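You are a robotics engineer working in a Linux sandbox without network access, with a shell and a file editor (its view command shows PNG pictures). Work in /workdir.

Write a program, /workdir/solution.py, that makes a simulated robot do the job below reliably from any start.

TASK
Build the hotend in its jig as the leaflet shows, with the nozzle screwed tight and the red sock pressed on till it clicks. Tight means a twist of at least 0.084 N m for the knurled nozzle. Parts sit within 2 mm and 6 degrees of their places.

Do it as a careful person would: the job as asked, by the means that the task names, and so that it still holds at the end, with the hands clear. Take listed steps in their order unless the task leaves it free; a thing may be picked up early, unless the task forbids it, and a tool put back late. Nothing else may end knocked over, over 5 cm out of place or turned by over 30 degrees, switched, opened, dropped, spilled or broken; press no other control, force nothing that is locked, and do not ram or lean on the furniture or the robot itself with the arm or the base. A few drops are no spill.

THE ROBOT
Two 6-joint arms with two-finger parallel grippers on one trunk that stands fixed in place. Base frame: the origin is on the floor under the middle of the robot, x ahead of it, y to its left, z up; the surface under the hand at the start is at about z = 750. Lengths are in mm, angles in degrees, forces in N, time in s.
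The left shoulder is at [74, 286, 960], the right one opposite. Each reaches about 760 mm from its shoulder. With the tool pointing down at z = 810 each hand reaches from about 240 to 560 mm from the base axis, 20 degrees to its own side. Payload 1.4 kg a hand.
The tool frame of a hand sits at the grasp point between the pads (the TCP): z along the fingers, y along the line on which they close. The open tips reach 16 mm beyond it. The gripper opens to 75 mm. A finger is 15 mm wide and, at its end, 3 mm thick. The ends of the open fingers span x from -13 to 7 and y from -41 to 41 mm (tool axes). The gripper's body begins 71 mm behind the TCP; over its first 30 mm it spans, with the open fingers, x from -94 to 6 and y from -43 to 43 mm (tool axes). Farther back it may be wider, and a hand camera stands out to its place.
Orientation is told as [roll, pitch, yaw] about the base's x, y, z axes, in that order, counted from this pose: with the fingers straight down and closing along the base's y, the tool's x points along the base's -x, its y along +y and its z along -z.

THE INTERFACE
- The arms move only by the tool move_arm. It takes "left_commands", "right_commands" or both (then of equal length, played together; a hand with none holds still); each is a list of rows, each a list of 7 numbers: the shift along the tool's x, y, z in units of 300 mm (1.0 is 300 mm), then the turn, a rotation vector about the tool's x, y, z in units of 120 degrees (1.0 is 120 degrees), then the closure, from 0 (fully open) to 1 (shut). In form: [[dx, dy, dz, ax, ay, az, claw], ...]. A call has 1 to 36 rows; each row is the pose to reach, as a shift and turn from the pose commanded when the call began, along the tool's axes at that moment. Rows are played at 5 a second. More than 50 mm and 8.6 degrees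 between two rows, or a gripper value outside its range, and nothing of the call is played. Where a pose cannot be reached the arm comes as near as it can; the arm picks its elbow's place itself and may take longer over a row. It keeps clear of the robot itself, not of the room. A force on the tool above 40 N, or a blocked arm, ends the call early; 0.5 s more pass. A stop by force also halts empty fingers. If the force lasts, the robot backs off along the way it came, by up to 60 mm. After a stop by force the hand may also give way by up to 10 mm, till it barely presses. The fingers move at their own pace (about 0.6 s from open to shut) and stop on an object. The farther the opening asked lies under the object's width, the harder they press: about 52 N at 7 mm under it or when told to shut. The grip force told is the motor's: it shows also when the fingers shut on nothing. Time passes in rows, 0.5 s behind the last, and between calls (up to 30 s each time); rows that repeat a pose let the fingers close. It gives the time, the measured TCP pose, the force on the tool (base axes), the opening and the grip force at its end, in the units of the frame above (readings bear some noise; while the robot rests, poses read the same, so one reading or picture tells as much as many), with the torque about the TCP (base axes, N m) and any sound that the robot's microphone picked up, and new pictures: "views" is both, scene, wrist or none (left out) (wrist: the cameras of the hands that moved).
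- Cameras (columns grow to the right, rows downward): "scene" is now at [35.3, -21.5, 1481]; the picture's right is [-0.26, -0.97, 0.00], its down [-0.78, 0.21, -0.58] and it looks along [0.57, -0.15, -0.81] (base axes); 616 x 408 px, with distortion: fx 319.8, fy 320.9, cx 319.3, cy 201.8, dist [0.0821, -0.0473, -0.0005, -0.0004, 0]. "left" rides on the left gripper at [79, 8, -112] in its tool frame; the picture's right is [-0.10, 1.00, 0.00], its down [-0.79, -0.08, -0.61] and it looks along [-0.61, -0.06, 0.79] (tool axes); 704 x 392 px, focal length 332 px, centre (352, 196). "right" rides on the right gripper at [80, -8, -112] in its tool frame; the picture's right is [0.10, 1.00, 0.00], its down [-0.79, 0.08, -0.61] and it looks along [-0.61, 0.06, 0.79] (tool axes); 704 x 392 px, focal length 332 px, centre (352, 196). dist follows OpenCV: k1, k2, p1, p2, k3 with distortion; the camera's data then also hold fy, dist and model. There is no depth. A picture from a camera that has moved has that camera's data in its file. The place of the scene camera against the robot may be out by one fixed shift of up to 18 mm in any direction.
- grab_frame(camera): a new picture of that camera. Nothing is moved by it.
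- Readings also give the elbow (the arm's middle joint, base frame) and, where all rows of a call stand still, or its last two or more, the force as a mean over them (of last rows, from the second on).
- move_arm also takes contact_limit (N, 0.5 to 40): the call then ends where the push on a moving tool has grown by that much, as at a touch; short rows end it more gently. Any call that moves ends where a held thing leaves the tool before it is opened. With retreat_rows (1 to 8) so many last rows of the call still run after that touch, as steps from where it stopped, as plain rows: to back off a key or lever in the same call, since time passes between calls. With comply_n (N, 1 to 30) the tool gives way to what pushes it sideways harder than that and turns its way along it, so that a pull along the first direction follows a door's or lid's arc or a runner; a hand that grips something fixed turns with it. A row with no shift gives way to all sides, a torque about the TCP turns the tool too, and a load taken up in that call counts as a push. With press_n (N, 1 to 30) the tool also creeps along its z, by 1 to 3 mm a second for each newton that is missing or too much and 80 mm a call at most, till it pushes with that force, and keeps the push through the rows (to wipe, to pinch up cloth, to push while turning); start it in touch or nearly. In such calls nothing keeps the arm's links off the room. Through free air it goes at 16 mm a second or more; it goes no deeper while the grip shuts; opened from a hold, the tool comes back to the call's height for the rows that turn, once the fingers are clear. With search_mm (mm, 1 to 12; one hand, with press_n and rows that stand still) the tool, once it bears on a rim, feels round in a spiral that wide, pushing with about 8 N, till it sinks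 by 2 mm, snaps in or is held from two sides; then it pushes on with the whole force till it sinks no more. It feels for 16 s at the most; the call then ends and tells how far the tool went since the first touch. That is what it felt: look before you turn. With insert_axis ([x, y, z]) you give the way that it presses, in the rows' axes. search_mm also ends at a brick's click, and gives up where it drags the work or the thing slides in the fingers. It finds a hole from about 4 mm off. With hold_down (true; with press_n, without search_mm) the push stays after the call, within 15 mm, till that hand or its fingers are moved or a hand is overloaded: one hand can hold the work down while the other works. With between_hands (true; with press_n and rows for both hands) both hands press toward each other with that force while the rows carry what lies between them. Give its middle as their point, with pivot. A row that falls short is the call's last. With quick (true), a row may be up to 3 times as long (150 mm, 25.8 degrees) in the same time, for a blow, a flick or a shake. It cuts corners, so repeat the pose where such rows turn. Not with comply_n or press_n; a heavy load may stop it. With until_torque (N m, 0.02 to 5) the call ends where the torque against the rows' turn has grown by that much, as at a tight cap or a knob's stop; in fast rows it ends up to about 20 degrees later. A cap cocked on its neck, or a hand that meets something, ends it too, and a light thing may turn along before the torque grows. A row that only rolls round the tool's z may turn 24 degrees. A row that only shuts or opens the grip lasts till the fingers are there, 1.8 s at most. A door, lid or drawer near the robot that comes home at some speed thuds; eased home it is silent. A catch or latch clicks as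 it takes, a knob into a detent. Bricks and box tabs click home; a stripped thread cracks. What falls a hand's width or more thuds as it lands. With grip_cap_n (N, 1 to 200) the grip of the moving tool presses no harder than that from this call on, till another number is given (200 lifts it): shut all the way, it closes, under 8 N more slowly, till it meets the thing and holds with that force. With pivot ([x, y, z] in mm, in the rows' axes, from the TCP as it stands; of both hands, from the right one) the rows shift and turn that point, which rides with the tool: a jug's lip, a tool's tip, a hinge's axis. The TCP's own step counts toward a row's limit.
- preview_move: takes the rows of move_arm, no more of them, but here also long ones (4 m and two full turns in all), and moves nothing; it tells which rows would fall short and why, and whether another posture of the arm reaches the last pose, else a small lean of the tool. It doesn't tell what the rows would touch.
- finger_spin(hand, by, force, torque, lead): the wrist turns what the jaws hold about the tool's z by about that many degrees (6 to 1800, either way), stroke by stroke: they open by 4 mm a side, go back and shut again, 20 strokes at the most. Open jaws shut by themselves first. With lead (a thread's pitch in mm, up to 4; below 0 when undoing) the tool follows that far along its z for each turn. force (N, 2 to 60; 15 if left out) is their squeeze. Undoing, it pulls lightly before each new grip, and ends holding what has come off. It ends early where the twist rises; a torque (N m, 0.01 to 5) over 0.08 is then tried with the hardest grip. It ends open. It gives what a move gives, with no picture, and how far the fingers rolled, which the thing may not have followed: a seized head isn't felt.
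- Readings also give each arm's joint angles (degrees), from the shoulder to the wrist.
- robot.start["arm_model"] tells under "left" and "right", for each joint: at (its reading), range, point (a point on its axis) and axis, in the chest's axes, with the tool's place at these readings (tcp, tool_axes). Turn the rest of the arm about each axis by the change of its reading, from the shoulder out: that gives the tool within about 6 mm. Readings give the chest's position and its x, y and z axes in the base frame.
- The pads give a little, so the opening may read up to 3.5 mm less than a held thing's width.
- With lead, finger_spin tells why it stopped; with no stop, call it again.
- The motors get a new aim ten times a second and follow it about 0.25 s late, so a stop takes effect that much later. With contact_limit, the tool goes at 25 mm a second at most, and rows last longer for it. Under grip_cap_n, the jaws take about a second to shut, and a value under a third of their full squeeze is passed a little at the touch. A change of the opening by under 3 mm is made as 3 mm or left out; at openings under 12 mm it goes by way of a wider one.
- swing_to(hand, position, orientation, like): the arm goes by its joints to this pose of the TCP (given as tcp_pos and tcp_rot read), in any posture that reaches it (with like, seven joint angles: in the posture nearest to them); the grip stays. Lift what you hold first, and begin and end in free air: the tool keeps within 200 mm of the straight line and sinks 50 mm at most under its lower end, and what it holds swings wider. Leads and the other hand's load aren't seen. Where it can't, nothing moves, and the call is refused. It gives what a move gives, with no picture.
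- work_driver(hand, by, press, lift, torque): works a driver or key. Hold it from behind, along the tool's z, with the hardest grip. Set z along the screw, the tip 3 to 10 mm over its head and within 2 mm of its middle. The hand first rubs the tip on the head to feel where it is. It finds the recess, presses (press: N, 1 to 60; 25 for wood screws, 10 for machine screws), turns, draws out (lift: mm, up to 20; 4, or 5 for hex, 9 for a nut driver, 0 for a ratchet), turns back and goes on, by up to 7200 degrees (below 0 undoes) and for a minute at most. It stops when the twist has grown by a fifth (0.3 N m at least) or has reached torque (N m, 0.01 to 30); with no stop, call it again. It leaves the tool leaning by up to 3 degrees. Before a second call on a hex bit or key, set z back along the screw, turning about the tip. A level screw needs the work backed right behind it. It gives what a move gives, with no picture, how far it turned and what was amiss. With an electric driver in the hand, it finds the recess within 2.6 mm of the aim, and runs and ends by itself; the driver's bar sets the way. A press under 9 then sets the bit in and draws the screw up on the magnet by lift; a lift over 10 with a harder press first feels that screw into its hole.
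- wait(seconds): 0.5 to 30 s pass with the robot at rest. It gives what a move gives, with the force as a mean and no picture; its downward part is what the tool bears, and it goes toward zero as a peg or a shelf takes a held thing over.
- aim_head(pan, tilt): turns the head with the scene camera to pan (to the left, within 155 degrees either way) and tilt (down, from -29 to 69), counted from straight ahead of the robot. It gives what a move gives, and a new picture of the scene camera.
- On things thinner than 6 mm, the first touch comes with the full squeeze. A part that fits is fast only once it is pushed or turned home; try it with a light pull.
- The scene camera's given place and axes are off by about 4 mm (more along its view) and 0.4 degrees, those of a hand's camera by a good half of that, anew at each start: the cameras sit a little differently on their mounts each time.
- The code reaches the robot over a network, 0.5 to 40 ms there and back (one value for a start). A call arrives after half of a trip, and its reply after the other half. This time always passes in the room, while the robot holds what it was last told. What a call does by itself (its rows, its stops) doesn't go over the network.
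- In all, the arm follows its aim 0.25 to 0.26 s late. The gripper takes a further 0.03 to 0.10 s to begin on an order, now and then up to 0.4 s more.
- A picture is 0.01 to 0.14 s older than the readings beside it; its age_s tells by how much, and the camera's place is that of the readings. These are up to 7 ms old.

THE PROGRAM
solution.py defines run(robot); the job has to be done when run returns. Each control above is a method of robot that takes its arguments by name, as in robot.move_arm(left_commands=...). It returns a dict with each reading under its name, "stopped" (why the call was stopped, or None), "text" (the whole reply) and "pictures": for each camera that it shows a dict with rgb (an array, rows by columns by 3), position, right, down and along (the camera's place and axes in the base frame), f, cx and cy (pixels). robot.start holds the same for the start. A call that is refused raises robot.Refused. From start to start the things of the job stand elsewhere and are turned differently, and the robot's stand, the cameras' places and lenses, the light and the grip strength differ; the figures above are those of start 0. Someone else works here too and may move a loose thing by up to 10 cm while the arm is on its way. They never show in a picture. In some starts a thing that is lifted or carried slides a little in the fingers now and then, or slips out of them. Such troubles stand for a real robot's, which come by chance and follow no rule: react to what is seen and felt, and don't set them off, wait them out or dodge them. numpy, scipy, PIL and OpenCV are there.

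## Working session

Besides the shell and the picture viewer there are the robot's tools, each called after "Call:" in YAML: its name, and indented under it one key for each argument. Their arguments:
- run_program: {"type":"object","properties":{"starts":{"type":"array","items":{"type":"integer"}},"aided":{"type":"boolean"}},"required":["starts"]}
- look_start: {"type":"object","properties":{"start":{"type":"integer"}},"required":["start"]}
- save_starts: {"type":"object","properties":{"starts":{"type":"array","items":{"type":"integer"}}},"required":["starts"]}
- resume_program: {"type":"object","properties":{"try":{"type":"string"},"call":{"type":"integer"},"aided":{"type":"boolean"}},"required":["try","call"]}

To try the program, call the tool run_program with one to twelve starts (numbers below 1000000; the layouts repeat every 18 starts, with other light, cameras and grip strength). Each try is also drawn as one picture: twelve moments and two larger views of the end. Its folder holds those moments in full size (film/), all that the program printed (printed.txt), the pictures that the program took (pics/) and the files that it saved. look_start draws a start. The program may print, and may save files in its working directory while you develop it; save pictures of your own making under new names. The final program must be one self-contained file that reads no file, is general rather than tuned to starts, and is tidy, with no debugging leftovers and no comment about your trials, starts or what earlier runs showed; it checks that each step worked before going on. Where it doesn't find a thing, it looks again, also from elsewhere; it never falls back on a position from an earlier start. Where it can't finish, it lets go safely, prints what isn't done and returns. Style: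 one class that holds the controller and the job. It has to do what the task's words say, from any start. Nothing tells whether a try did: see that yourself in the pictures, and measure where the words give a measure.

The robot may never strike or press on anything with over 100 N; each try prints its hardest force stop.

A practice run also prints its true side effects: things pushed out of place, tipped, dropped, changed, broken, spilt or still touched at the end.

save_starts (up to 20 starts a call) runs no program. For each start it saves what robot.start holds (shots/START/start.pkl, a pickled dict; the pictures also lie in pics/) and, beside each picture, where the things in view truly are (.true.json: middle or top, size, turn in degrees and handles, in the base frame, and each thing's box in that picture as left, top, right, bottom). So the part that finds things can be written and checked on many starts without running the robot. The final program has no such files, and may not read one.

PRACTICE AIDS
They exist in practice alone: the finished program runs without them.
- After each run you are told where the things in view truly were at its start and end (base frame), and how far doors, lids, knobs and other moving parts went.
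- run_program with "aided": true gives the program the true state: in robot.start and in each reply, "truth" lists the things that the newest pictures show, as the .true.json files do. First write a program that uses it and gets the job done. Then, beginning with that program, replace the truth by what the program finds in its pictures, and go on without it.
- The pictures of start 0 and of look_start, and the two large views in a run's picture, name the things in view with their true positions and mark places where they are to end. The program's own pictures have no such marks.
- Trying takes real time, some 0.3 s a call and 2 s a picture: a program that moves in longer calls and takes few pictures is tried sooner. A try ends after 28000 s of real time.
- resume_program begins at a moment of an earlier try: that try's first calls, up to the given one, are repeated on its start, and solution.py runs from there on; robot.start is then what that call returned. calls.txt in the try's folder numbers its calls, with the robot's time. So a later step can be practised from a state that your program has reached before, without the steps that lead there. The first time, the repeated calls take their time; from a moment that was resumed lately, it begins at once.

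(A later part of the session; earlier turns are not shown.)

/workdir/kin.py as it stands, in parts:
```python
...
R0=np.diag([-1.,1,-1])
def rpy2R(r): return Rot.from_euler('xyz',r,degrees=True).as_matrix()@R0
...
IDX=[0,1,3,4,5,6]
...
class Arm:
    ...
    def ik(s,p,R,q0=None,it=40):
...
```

View /workdir/v/a.png

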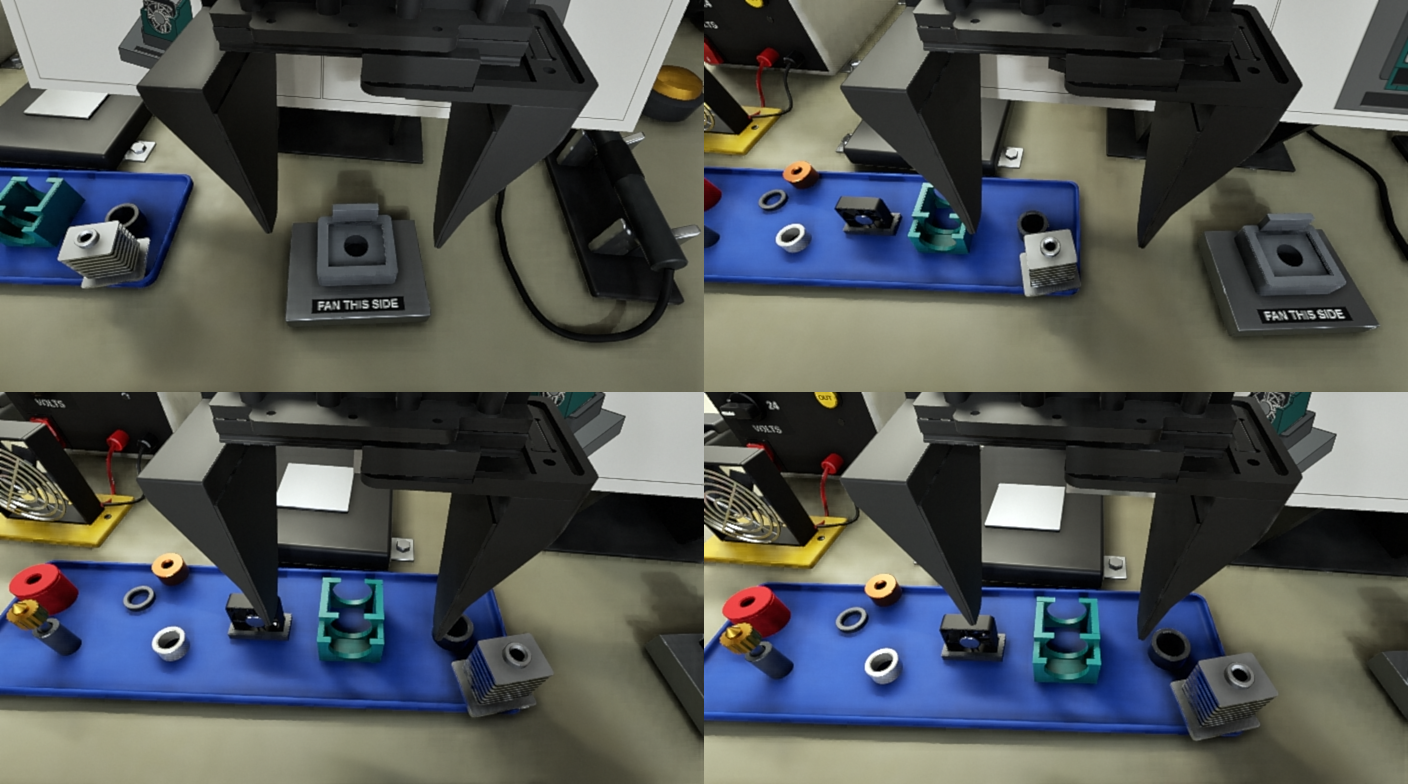

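```bash
cd /workdir; cat > dev.py <<'E'
import numpy as np, pickle, sys
from kin import *
class Dev:
    def __init__(s,robot):
        s.r=robot; st=robot.start; s.last=st; s.log=[st]
        s.cmd={h:(np.array(st[h+'_tcp_pos']),rpy2R(st[h+'_tcp_rot'])) for h in('left','right')}
        s.claw={h:0. for h in s.cmd}
        am=st.get('arm_model') or pickle.load(open('/workdir/shots/0/start.pkl','rb'))['arm_model']
        s.arm={h:Arm(am[h],np.array(st['chest position'])) for h in s.cmd}
        s.truth={t['name']:t for t in st.get('truth',[])}
    def rec(s,r,tag=''):
        s.last=r; r['tag']=tag; r['cmd']=dict(s.cmd); s.log.append(r)
        for t in r.get('truth',[]): s.truth[t['name']]=t
        return r
    def meas(s,h): return np.array(s.last[h+'_tcp_pos']),rpy2R(s.last[h+'_tcp_rot'])
    def show(s,h,tag=''):
        r=s.last; p,R=s.meas(h); pc,Rc=s.cmd[h]
        extra=[l for l in r['text'].split('\n') if not l.startswith(('time','left_','right_','chest','head pan')) and 'joints allow' not in l]
        print(f"#{len(s.log)-1} t={r['time']} {tag} {h} p={p} rpy={r[h+'_tcp_rot']} e={np.round(p-pc,1)} er={np.round(Rot.from_matrix(R@Rc.T).as_rotvec(degrees=True),1)} F={r.get(h+'_mean force',r[h+'_force'])} w={r[h+'_width']} g={r[h+'_finger_force']} stop={r['stopped']}",*extra)
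    def go(s,h,p,R=None,claw=None,views='none',step=30,hold=1,tag='',**kw):
        p0,Ra=s.cmd[h]; p=np.array(p,float)
        Rb=Ra if R is None else (R if np.shape(R)==(3,3) else rpy2R(R))
        if claw is not None: s.claw[h]=claw
        d=Ra.T@(p-p0); rv=Rot.from_matrix(Ra.T@Rb).as_rotvec(degrees=True)
        n=int(min(36-hold,max(1,np.ceil(np.linalg.norm(d)/step),np.ceil(np.linalg.norm(rv)/7))))
        rows=[[*(d*k/n/300),*(rv*k/n/120),s.claw[h]] for k in range(1,n+1)]
        rows+=[rows[-1]]*hold
        r=s.r.move_arm(**{h+'_commands':[[float(x) for x in q] for q in rows]},views=views,**kw)
        s.cmd[h]=(p,Rb); s.rec(r,tag); s.show(h,tag)
        if r['stopped'] or 'out of reach' in r['text'] or 'press_n' in kw: s.cmd[h]=s.meas(h)
        return r
    def reach(s,h,p,R):
        R=R if np.shape(R)==(3,3) else rpy2R(R)
        q,e=s.arm[h].ik(np.array(p,float),R,np.array(s.last[h+'_joint angles'])[IDX]); return e<0.5
    def save(s): pickle.dump(s.log,open('log.pkl','wb'))
def ori(yaw,pitch=0,roll=0):
    "turn about z by yaw after leaning about the tool's own axes"
    return Rot.from_euler('ZYX',[yaw,pitch,roll],degrees=True).as_matrix()@R0
E
cat > solution.py <<'E'
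import sys; sys.path.insert(0,'/workdir')
from dev import *
def run(robot):
    d=Dev(robot)
    d.go('left',[300,300,1000],[0,0,0])
    print(robot.preview_move(right_commands=[[0,0,0,0,0,0,0]])['text'])
    print(robot.preview_move(right_commands=[[-1,0,0.5,0,0,0,0]])['text'])
    d.go('right',[480,-200,1020],[0,-60,0])
    for x,z in((680,1060),(640,975)):
        for y in((-165,-265,-365,-465) if z>1000 else (-465,-365,-265,-165)):
            d.go('right',[x-10,y,z+10],[0,-55,0],views='wrist')
    for y in(-215,-415): d.go('right',[590,y,900],[0,-50,0],views='wrist')
    d.go('right',[480,-348,900],[0,0,0])
    for yaw,pitch in((0,0),(0,-30),(50,-30),(90,-20),(-50,-30),(-90,-15)):
        R=ori(yaw,pitch); p=np.array([517,-348,825.])
        if d.reach('right',p,R): d.go('right',p,R,views='wrist',tag='jig')
    d.go('right',[480,-250,880],[0,0,0])
    for c in([503,-191,822],[535,-112,805],[531,-55,808]):
        for yaw,pitch in((0,-20),(30,-45),(70,-25),(100,-10),(-20,-35)):
            R=ori(yaw,pitch); p=np.array(c,float)
            if d.reach('right',p,R): d.go('right',p,R,views='wrist',tag='part')
        d.go('right',np.array(c)+[0,0,40],ori(10,-25))
    d.go('right',[350,-250,950],[0,0,0])
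    d.go('left',[480,50,900],ori(-20,-25))
    for c in([530,5,800],[520,70,820]):
        for yaw,pitch in((0,-25),(-30,-45),(-70,-25)):
            R=ori(yaw,pitch); p=np.array(c,float)
            if d.reach('left',p,R): d.go('left',p,R,views='wrist',tag='part')
    d.save()
E
```

```text
(no output)
```

Call:
run_program:
  starts: [0]
  aided: true

```text
start 0: the program ran to its end; ended at 96 s after 47 calls; force stops 0; side effects: none; picture: runs/004_start0/film.png
truly, at the start (base frame, mm): hotend jig middle [517.0, -348.0, 772.0], turned -83.0 degrees; finned cooler middle [503.0, -191.0, 778.0], turned -74.0 degrees; fan shroud middle [535.0, -112.0, 767.0], turned -86.0 degrees; small fan middle [531.0, -55.0, 769.0], turned -86.0 degrees; insulator ring middle [512.0, -6.0, 759.0], turned -86.0 degrees; heater core middle [564.0, 15.0, 762.0], turned 80.0 degrees; knurled nozzle middle [506.0, 57.0, 776.0], turned -86.0 degrees; silicone sock middle [538.0, 87.0, 765.0], turned -86.0 degrees; battery cell middle [510.0, 190.0, 759.0], turned 0.0 degrees; hotend tray middle [531.0, -50.0, 763.0], turned -86.0 degrees; battery cell middle [520.0, 225.0, 759.0], turned 0.0 degrees; test fan middle [619.0, 140.0, 792.0], turned to 0.0 degrees (shut 0.0, open 360.0); leaflet middle [676.0, -315.0, 919.0], turned -90.0 degrees; pasted board middle [525.0, 300.0, 756.0], turned -86.0 degrees
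truly, at the end (base frame, mm): hotend jig middle [517.0, -348.0, 772.0], turned -83.0 degrees; finned cooler middle [503.0, -189.0, 778.0], turned -74.0 degrees; fan shroud middle [516.0, -121.0, 767.0], turned -75.0 degrees; small fan middle [531.0, -53.0, 769.0], turned -86.0 degrees; insulator ring middle [511.0, -4.0, 759.0], turned -86.0 degrees; heater core middle [564.0, 17.0, 762.0], turned 80.0 degrees; knurled nozzle middle [505.0, 59.0, 776.0], turned -86.0 degrees; silicone sock middle [515.0, 129.0, 761.0], turned 118.0 degrees; test fan middle [619.0, 140.0, 792.0], turned to 0.0 degrees (shut 0.0, open 360.0); battery cell middle [510.0, 190.0, 759.0], turned 0.0 degrees; hotend tray middle [530.0, -47.0, 763.0], turned -86.0 degrees; battery cell middle [520.0, 225.0, 759.0], turned 0.0 degrees; bench power supply output button middle [705.0, 98.0, 835.0], slid to -0.0 (shut 0.0, open 3.0); bench power supply power switch middle [703.0, 190.0, 778.0], turned to -7.0 degrees (shut -7.0, open 7.0); pasted board middle [525.0, 300.0, 756.0], turned -86.0 degrees; insert press knob middle [716.0, -70.0, 980.0], slid to -0.0 (shut 0.0, open 75.0)
truly, parts that move: test fan turns from 0 (shut) to 360 (open) degrees: 0 at the start, 0 to 0 on the way, 0 at the end; reflow hot plate start button slides from 0 (shut) to 3 (open) mm: -0 at the start, -0 to -0 on the way, -0 at the end; cell charger test button slides from 0 (shut) to 3 (open) mm: -0 at the start, -0 to -0 on the way, -0 at the end; insert press knob slides from 0 (shut) to 75 (open) mm: -0 at the start, -0 to -0 on the way, -0 at the end; heat insert press power switch turns from -7 (shut) to 7 (open) degrees: -7 at the start, -7 to -7 on the way, -7 at the end; fume extractor power switch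 turns from -7 (shut) to 7 (open) degrees: -7 at the start, -7 to -7 on the way, -7 at the end; bench power supply output button slides from 0 (shut) to 3 (open) mm: -0 at the start, -0 to -0 on the way, -0 at the end; bench power supply volts dial turns from 0 (shut) to 180 (open) degrees: 0 at the start, 0 to 0 on the way, 0 at the end
.6 part right p=[ 530.2 -112.3  806.8] rpy=[0.0, -25.3, 70.0] e=[-4.8 -0.3  1.8] er=[ 0.3 -0.1  0. ] F=[-9.4, -2.4, -1.2] w=75.0 g=0.1 stop=None
#30 t=61.3 part right p=[ 529.7 -111.7  807.7] rpy=[0.4, -10.6, 99.8] e=[-5.3  0.3  2.7] er=[ 0.5  0.5 -0.1] F=[-12.8, -6.0, -0.3] w=75.0 g=0.0 stop=None
#31 t=65.7 part right p=[ 528.9 -112.8  798.5] rpy=[-0.1, -33.9, -19.3] e=[-6.1 -0.8 -6.5] er=[0.3 1.1 0.6] F=[0.0, -1.3, -2.2] w=75.0 g=0.0 stop=None
#32 t=67.4  right p=[ 526.9 -110.9  839. ] rpy=[0.2, -24.1, 10.1] e=[-8.1  1.1 -6. ] er=[0.  0.9 0.2] F=[-3.1, -0.9, -0.9] w=75.0 g=0.1 stop=None
#33 t=68.7 part right p=[524.9 -54.8 810. ] rpy=[0.7, -19.8, 0.5] e=[-6.1  0.2  2. ] er=[0.7 0.2 0.7] F=[-10.3, -6.1, 0.0] w=75.0 g=0.0 stop=None
#34 t=70.6 part right p=[522.7 -54.7 799.5] rpy=[0.7, -43.4, 29.5] e=[-8.3  0.3 -8.5] er=[-0.4  1.6 -0. ] F=[5.4, 3.6, -1.3] w=75.0 g=0.0 stop=None
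#35 t=72.7 part right p=[524.9 -54.4 811.3] rpy=[0.1, -25.1, 70.1] e=[-6.1  0.6  3.3] er=[0.1 0.1 0.1] F=[-1.6, -1.1, -0.6] w=75.0 g=0.1 stop=None
#36 t=76.1 part right p=[526.  -54.9 810.7] rpy=[0.6, -34.4, -19.5] e=[-5.   0.1  2.7] er=[0.7 0.4 0.8] F=[-1.4, -2.5, 0.1] w=75.0 g=0.2 stop=None
#37 t=77.8  right p=[522.7 -54.3 842.8] rpy=[0.1, -24.1, 9.9] e=[-8.3  0.7 -5.2] er=[-0.1  0.9 -0.1] F=[-7.6, -4.0, -1.2] w=75.0 g=0.0 stop=None
#38 t=80.5  right p=[ 349.9 -249.5  947.9] rpy=[-0.2, 0.5, 0.3] e=[-0.1  0.5 -2.1] er=[-0.2  0.5  0.3] F=[4.0, 1.4, 0.4] w=75.0 g=0.0 stop=None
#39 t=83.4  left p=[477.6  52.6 902.5] rpy=[-0.5, -24.8, -19.2] e=[-2.4  2.6  2.5] er=[-0.4  0.3  0.6] F=[-5.4, 3.2, -1.1] w=75.0 g=0.0 stop=None
#40 t=85.1 part left p=[531.1   5.7 805.1] rpy=[-0.9, -25.6, 0.0] e=[1.1 0.7 5.1] er=[-0.8 -0.6 -0.4] F=[-6.8, 5.5, 0.0] w=75.0 g=0.0 stop=None
#41 t=87.0 part left p=[528.2   3.9 793.2] rpy=[0.3, -43.8, -29.9] e=[-1.8 -1.1 -6.8] er=[0.8 0.9 0.3] F=[5.8, -4.0, -1.8] w=75.0 g=0.0 stop=None
#42 t=89.2 part left p=[524.6   7.  796.2] rpy=[-0.6, -24.1, -69.4] e=[-5.4  2.  -3.8] er=[0.7 0.8 0.4] F=[-4.5, 1.7, -1.9] w=75.0 g=0.1 stop=None
#43 t=91.9 part left p=[518.4  67.1 813.1] rpy=[-0.2, -24.3, -1.0] e=[-1.6 -2.9 -6.9] er=[-0.2  0.7 -1.1] F=[5.9, -4.1, -1.0] w=75.0 g=0.2 stop=None
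#44 t=93.8 part left p=[517.5  69.4 812.8] rpy=[0.1, -43.9, -29.6] e=[-2.5 -0.6 -7.2] er=[0.6 0.9 0.5] F=[3.0, -3.4, -1.9] w=75.0 g=0.0 stop=None
#45 t=95.9 part left p=[519.5  70.7 824.1] rpy=[0.3, -25.1, -69.6] e=[-0.5  0.7  4.1] er=[-0.  -0.3  0.5] F=[-7.2, 3.4, -0.2] w=75.0 g=0.1 stop=None
```

```bash
cd /workdir; cut -c1-250 runs/004_start0/printed.txt | head -36; cat > sheet.py <<'E'
import pickle,cv2,numpy as np,sys
def sheet(ims,cols,out):
    h=max(i.shape[0] for i in ims); w=max(i.shape[1] for i in ims)
    ims=[cv2.copyMakeBorder(i,0,h-i.shape[0],0,w-i.shape[1],0) for i in ims]
    while len(ims)%cols: ims.append(np.zeros_like(ims[0]))
    cv2.imwrite(out,np.vstack([np.hstack(ims[i:i+cols]) for i in range(0,len(ims),cols)]))
def get(log,i,cam=None,crop=None,z=1):
    P=log[i]['pictures']; cam=cam or [c for c in P if c!='scene'][0]
    im=P[cam]['rgb'][:,:,::-1]
    if cam!='scene': im=im[::-1,::-1]
    if crop: im=im[crop[1]:crop[3],crop[0]:crop[2]]
    im=cv2.resize(np.ascontiguousarray(im),None,fx=z,fy=z,interpolation=cv2.INTER_CUBIC)
    cv2.putText(im,str(i),(3,18),0,0.6,(0,255,255),2); return im
def load(run):
    import glob
    return pickle.load(open(glob.glob(f'/workdir/runs/{int(run):03d}_*/log.pkl')[0],'rb'))
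E
python3 -c "
from sheet import *
L=load(4)
print([(i,r['tag']) for i,r in enumerate(L) if i and r.get('pictures')])
sheet([get(L,i,crop=(200,60,520,392),z=1.5) for i in [3,4,5,6,10,9,8,7,11,12]],4,'v/a.png')
prev={}
for i,r in enumerate(L):
  for t in r.get('truth',[]):
    if t['name']!='battery cell' and t['name'] in prev and prev[t['name']]!=t['centre']: print(i,t['name'],t['centre'])
    prev[t['name']]=t['centre']
"
```

```text
#1 t=2.6  left p=[298.2 300.3 997.7] rpy=[0.5, 0.3, 0.2] e=[-1.8  0.3 -2.3] er=[0.5 0.3 0.2] F=[-1.4, -1.7, -1.8] w=75.0 g=0.0 stop=None
every row is in reach
right hand would fall short: row 1 (row 1: joint 4 at its end (1 is at the shoulder); short by 81.0 mm and 0.0 degrees; no clear posture reaches the last pose from here; it does with the tool turned by [0.0, -15.0, 0.0] degrees about the base axes)
#2 t=5.1  right p=[ 479.8 -200.9 1028.1] rpy=[1.2, -60.4, -1.1] e=[-0.2 -0.9  8.1] er=[ 0.6 -0.4 -0.1] F=[-0.2, -0.8, 2.2] w=75.0 g=0.1 stop=None
#3 t=7.3  right p=[ 666.  -163.7 1076.8] rpy=[0.8, -56.7, -0.7] e=[-4.   1.3  6.8] er=[ 0.4 -1.7 -0. ] F=[-7.1, -0.9, -2.7] w=75.0 g=0.1 stop=None right hand out of reach, approached as far as the arm can: row 7 (row 7: the arm is stretched; short by
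#4 t=8.8  right p=[ 668.1 -268.2 1055.7] rpy=[-0.7, -52.5, 0.3] e=[ -1.9  -3.2 -14.3] er=[-0.4  2.5 -0.3] F=[6.2, 0.4, 2.5] w=75.0 g=0.0 stop=None
#5 t=10.3  right p=[ 668.  -368.1 1072.4] rpy=[-0.9, -54.8, 0.5] e=[-2.  -3.1  2.4] er=[-0.5  0.2 -0.2] F=[-7.3, 0.9, -2.7] w=75.0 g=0.0 stop=None
#6 t=11.2  right p=[ 668.  -409.5 1066.1] rpy=[-0.9, -54.2, 0.4] e=[-2.  55.5 -3.9] er=[-0.5  0.8 -0.3] F=[-6.5, 1.4, -1.9] w=75.0 g=0.1 stop=None right hand out of reach, approached as far as the arm can: row 2 (row 2: the arm is stretched; short by
#7 t=12.8  right p=[ 630.5 -463.8  975. ] rpy=[0.5, -53.4, -0.3] e=[  0.5   1.2 -10. ] er=[0.3 1.6 0.1] F=[11.0, -3.4, 4.0] w=75.0 g=0.1 stop=None
#8 t=14.3  right p=[ 627.6 -364.7  973.1] rpy=[0.4, -53.1, 0.4] e=[ -2.4   0.3 -11.9] er=[0.2 1.9 0.7] F=[6.2, -1.7, 1.5] w=75.0 g=0.0 stop=None
#9 t=15.8  right p=[ 626.6 -264.7  974.5] rpy=[0.0, -53.2, 0.8] e=[ -3.4   0.3 -10.5] er=[-0.   1.8  0.8] F=[3.9, 0.0, 1.2] w=75.0 g=0.1 stop=None
#10 t=17.3  right p=[ 625.4 -165.   984.4] rpy=[0.4, -54.7, 0.5] e=[-4.6  0.  -0.6] er=[0.2 0.3 0.8] F=[-6.3, -2.6, -2.0] w=75.0 g=0.2 stop=None
#11 t=18.8  right p=[ 586.8 -212.6  893.1] rpy=[-0.1, -48.6, 0.1] e=[-3.2  2.4 -6.9] er=[-0.1  1.4  0. ] F=[5.4, 1.9, 0.5] w=75.0 g=0.1 stop=None
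#12 t=20.9  right p=[ 587.5 -414.3  899.4] rpy=[-0.3, -50.0, 0.0] e=[-2.5  0.7 -0.6] er=[-0.2 -0.  -0.2] F=[-5.2, 1.6, -0.2] w=75.0 g=0.0 stop=None
#13 t=23.3  right p=[ 476.2 -349.   901.1] rpy=[0.5, -0.3, 0.5] e=[-3.8 -1.   1.1] er=[ 0.5 -0.3  0.5] F=[-7.4, 0.3, -0.7] w=75.0 g=0.2 stop=None
#14 t=24.6 jig right p=[ 510.  -348.9  827.4] rpy=[0.5, 0.5, 0.5] e=[-7.  -0.9  2.4] er=[0.5 0.5 0.5] F=[-8.2, 0.6, 0.0] w=75.0 g=0.0 stop=None
#15 t=26.3 jig right p=[ 511.6 -347.5  818.5] rpy=[-0.1, -28.4, 0.6] e=[-5.4  0.5 -6.5] er=[-0.1  1.6  0.6] F=[5.4, 1.5, -0.3] w=75.0 g=0.0 stop=None
#16 t=28.6 jig right p=[ 512.1 -347.3  825.7] rpy=[0.2, -29.7, 50.0] e=[-4.9  0.7  0.7] er=[-0.1  0.3  0.1] F=[-5.1, 2.1, 0.5] w=75.0 g=0.0 stop=None
#17 t=30.5 jig right p=[ 512.4 -348.5  826.3] rpy=[0.3, -20.4, 89.7] e=[-4.6 -0.5  1.3] er=[ 0.4  0.3 -0.2] F=[-7.4, 1.7, -0.5] w=75.0 g=0.0 stop=None
#18 t=35.5 jig right p=[ 512.5 -348.7  825.6] rpy=[0.0, -29.5, -49.2] e=[-4.5 -0.7  0.6] er=[0.4 0.3 0.8] F=[-6.2, -0.9, -0.1] w=75.0 g=0.0 stop=None
#19 t=37.6 jig right p=[ 512.6 -347.   825.9] rpy=[-0.3, -15.3, -89.1] e=[-4.4  1.   0.9] er=[-0.3  0.3  0.8] F=[-5.8, 0.3, -0.4] w=75.0 g=0.0 stop=None
#20 t=41.0  right p=[ 476.5 -252.1  880.9] rpy=[-0.1, 0.1, -0.1] e=[-3.5 -2.1  0.9] er=[-0.1  0.1 -0.1] F=[-11.0, -1.4, -0.8] w=75.0 g=0.1 stop=None
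#21 t=42.3 part right p=[ 497.  -191.1  815.5] rpy=[0.4, -18.5, 0.6] e=[-6.  -0.1 -6.5] er=[0.4 1.5 0.7] F=[8.1, 1.5, -1.2] w=75.0 g=0.0 stop=None
#22 t=44.2 part right p=[ 496.1 -189.8  815.4] rpy=[0.9, -43.5, 29.5] e=[-6.9  1.2 -6.6] er=[-0.2  1.6  0.1] F=[4.7, 1.4, -1.4] w=75.0 g=0.2 stop=None
#23 t=46.3 part right p=[ 497.7 -193.2  822.7] rpy=[0.3, -25.2, 69.6] e=[-5.3 -2.2  0.7] er=[ 0.3  0.2 -0.3] F=[-6.5, -0.8, 0.2] w=75.0 g=0.1 stop=None
#24 t=48.0 part right p=[ 498.  -191.6  823.5] rpy=[0.2, -10.7, 99.5] e=[-5.  -0.6  1.5] er=[ 0.7  0.3 -0.5] F=[-7.1, -1.7, 0.1] w=75.0 g=0.1 stop=None
#25 t=52.4 part right p=[ 500.1 -190.9  816.9] rpy=[0.0, -34.0, -19.1] e=[-2.9  0.1 -5.1] er=[0.3 0.9 0.9] F=[3.0, 0.2, -1.4] w=75.0 g=0.0 stop=None
#26 t=54.1  right p=[ 495.7 -190.1  857.1] rpy=[0.3, -24.3, 10.2] e=[-7.3  0.9 -4.9] er=[0.1 0.7 0.3] F=[-3.0, 1.2, -1.9] w=75.0 g=0.1 stop=None
#27 t=55.6 part right p=[ 529.7 -113.1  807.9] rpy=[0.8, -20.1, 0.4] e=[-5.3 -1.1  2.9] er=[ 0.8 -0.1  0.7] F=[-5.3, -2.7, 0.4] w=75.0 g=0.0 stop=None
#28 t=57.5 part right p=[ 527.6 -111.3  797.1] rpy=[0.8, -43.6, 29.6] e=[-7.4  0.7 -7.9] er=[-0.2  1.5  0.2] F=[3.8, 3.2, -1.6] w=75.0 g=0.1 stop=None
#29 t=59.6 part right p=[ 530.2 -112.3  806.8] rpy=[0.0, -25.3, 70.0] e=[-4.8 -0.3  1.8] er=[ 0.3 -0.1  0. ] F=[-9.4, -2.4, -1.2] w=75.0 g=0.1 stop=None
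#30 t=61.3 part right p=[ 529.7 -111.7  807.7] rpy=[0.4, -10.6, 99.8] e=[-5.3  0.3  2.7] er=[ 0.5  0.5 -0.1] F=[-12.8, -6.0, -0.3] w=75.0 g=0.0 stop=None
#31 t=65.7 part right p=[ 528.9 -112.8  798.5] rpy=[-0.1, -33.9, -19.3] e=[-6.1 -0.8 -6.5] er=[0.3 1.1 0.6] F=[0.0, -1.3, -2.2] w=75.0 g=0.0 stop=None
#32 t=67.4  right p=[ 526.9 -110.9  839. ] rpy=[0.2, -24.1, 10.1] e=[-8.1  1.1 -6. ] er=[0.  0.9 0.2] F=[-3.1, -0.9, -0.9] w=75.0 g=0.1 stop=None
#33 t=68.7 part right p=[524.9 -54.8 810. ] rpy=[0.7, -19.8, 0.5] e=[-6.1  0.2  2. ] er=[0.7 0.2 0.7] F=[-10.3, -6.1, 0.0] w=75.0 g=0.0 stop=None
#34 t=70.6 part right p=[522.7 -54.7 799.5] rpy=[0.7, -43.4, 29.5] e=[-8.3  0.3 -8.5] er=[-0.4  1.6 -0. ] F=[5.4, 3.6, -1.3] w=75.0 g=0.0 stop=None
[(3, ''), (4, ''), (5, ''), (6, ''), (7, ''), (8, ''), (9, ''), (10, ''), (11, ''), (12, ''), (14, 'jig'), (15, 'jig'), (16, 'jig'), (17, 'jig'), (18, 'jig'), (19, 'jig'), (21, 'part'), (22, 'part'), (23, 'part'), (24, 'part'), (25, 'part'), (27, 'part'), (28, 'part'), (29, 'part'), (30, 'part'), (31, 'part'), (33, 'part'), (34, 'part'), (35, 'part'), (36, 'part'), (40, 'part'), (41, 'part'), (42, 'part'), (43, 'part'), (44, 'part'), (45, 'part')]
34 fan shroud [540.0, -103.0, 767.0]
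35 fan shroud [540.0, -102.0, 767.0]
36 fan shroud [516.0, -123.0, 767.0]
41 fan shroud [517.0, -123.0, 767.0]
41 heater core [565.0, 15.0, 762.0]
43 finned cooler [503.0, -189.0, 778.0]
43 fan shroud [516.0, -121.0, 767.0]
43 small fan [531.0, -53.0, 769.0]
43 insulator ring [511.0, -4.0, 759.0]
43 heater core [564.0, 17.0, 762.0]
43 knurled nozzle [505.0, 59.0, 776.0]
43 silicone sock [517.0, 117.0, 771.0]
43 hotend tray [530.0, -47.0, 763.0]
44 silicone sock [515.0, 129.0, 761.0]
```

View /workdir/v/a.png

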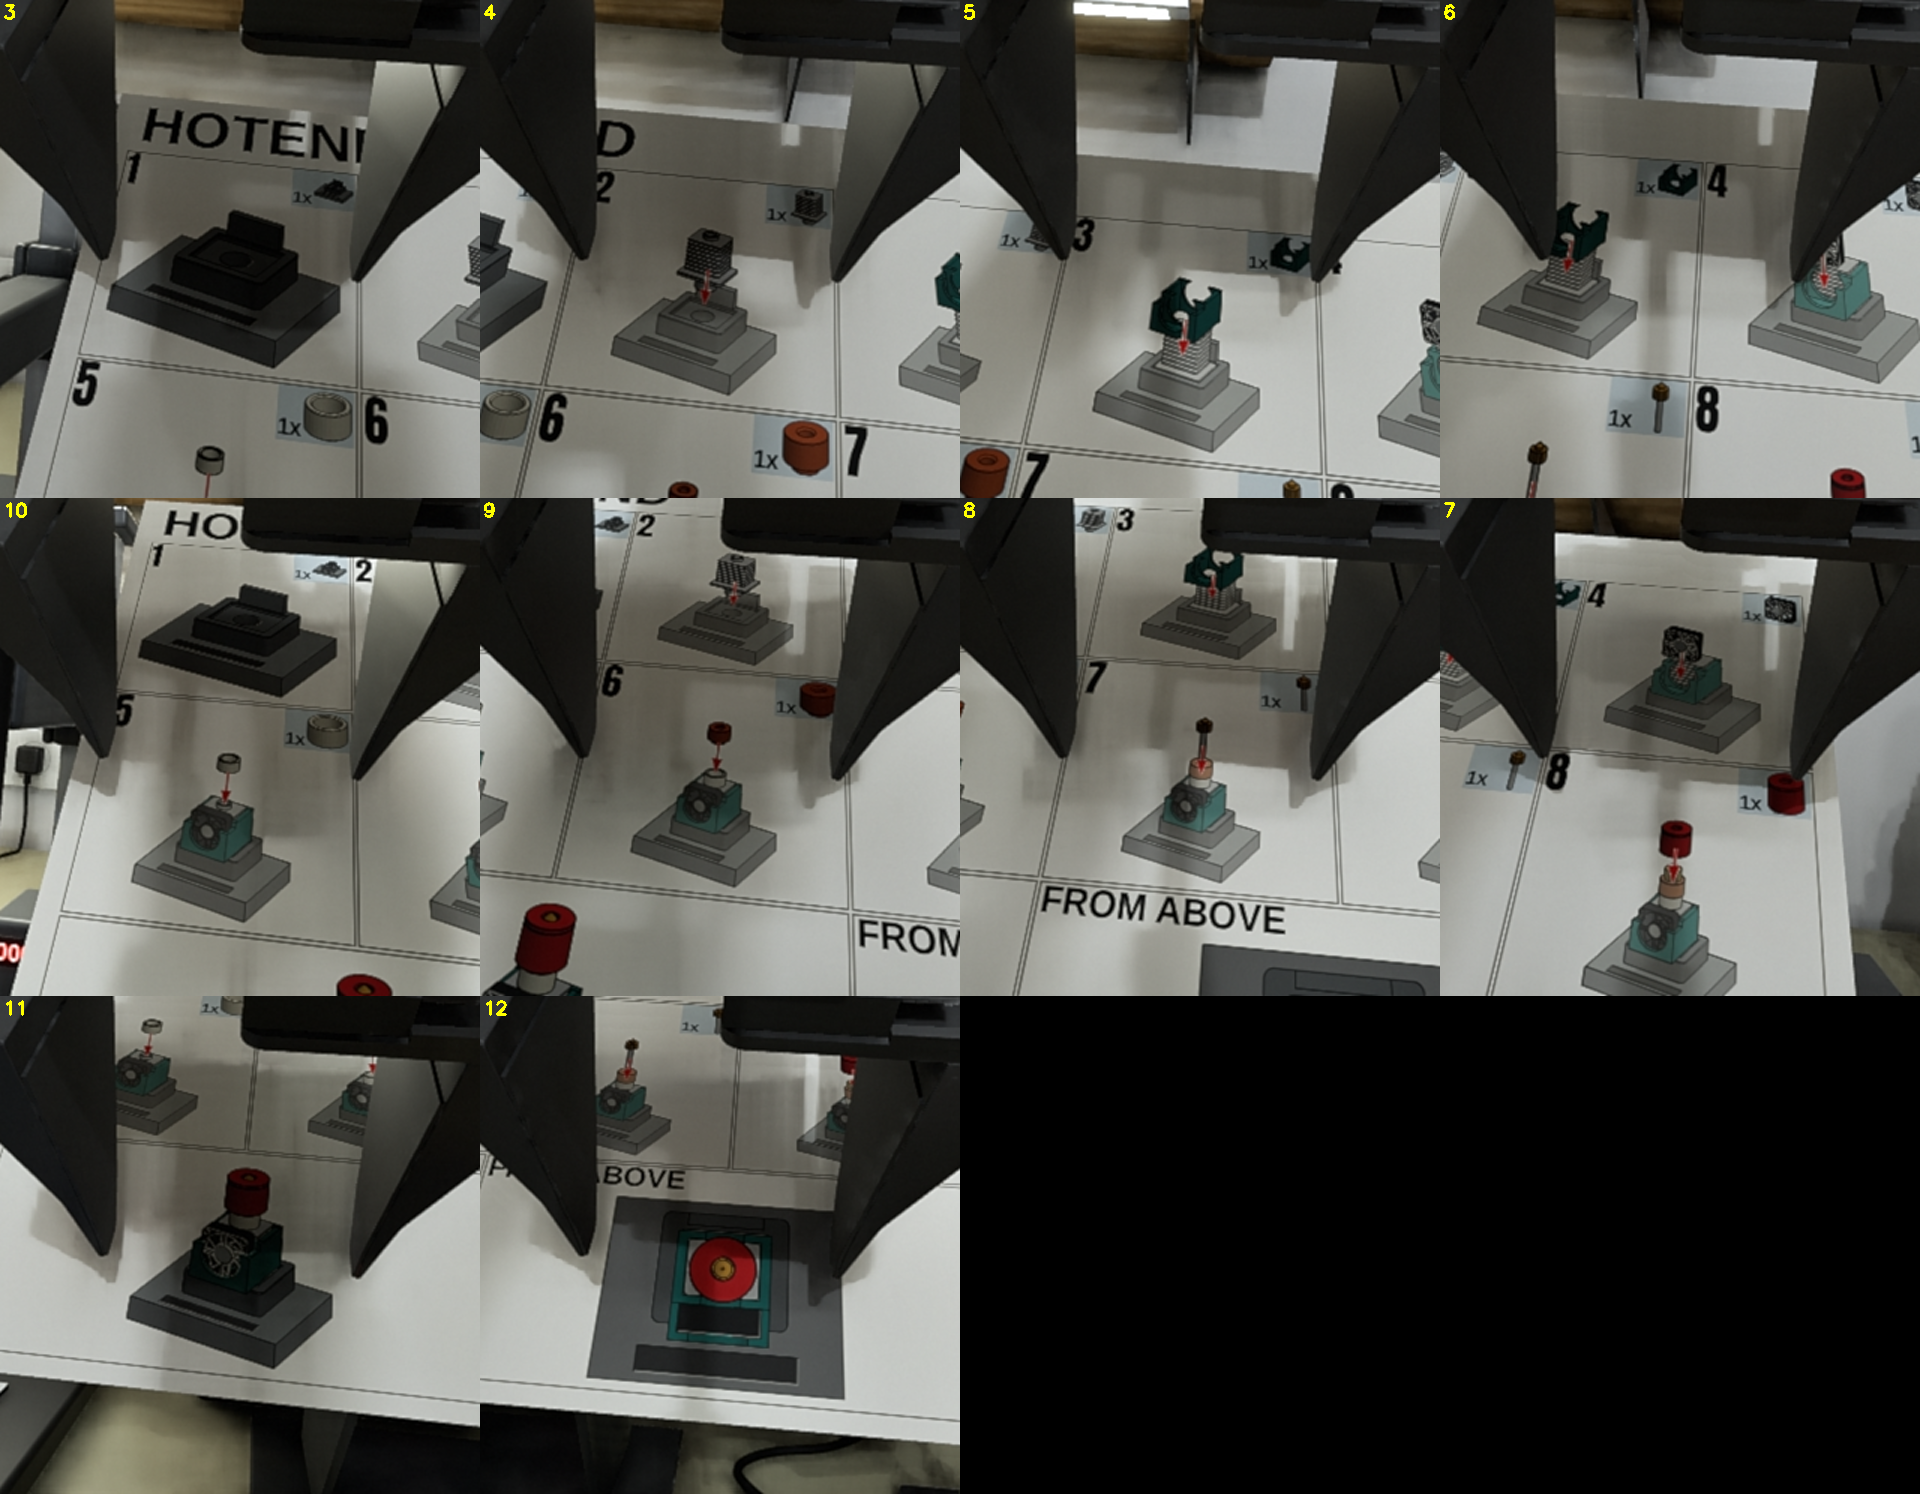

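```bash
cd /workdir; python3 -c "
from sheet import *
L=load(4)
sheet([get(L,i,crop=(232,150,472,370),z=2.6) for i in [14,15,16,17,18,19]],3,'v/a.png')
sheet([get(L,i,crop=(252,150,452,350),z=2.4) for i in [21,22,23,24,25,27,28,29,30,31,33,34]],4,'v/b.png')
sheet([get(L,i,crop=(202,150,502,370),z=2.1) for i in [35,36,40,41,42,43,44,45]],3,'v/c.png')
"
```

```text
(no output)
```

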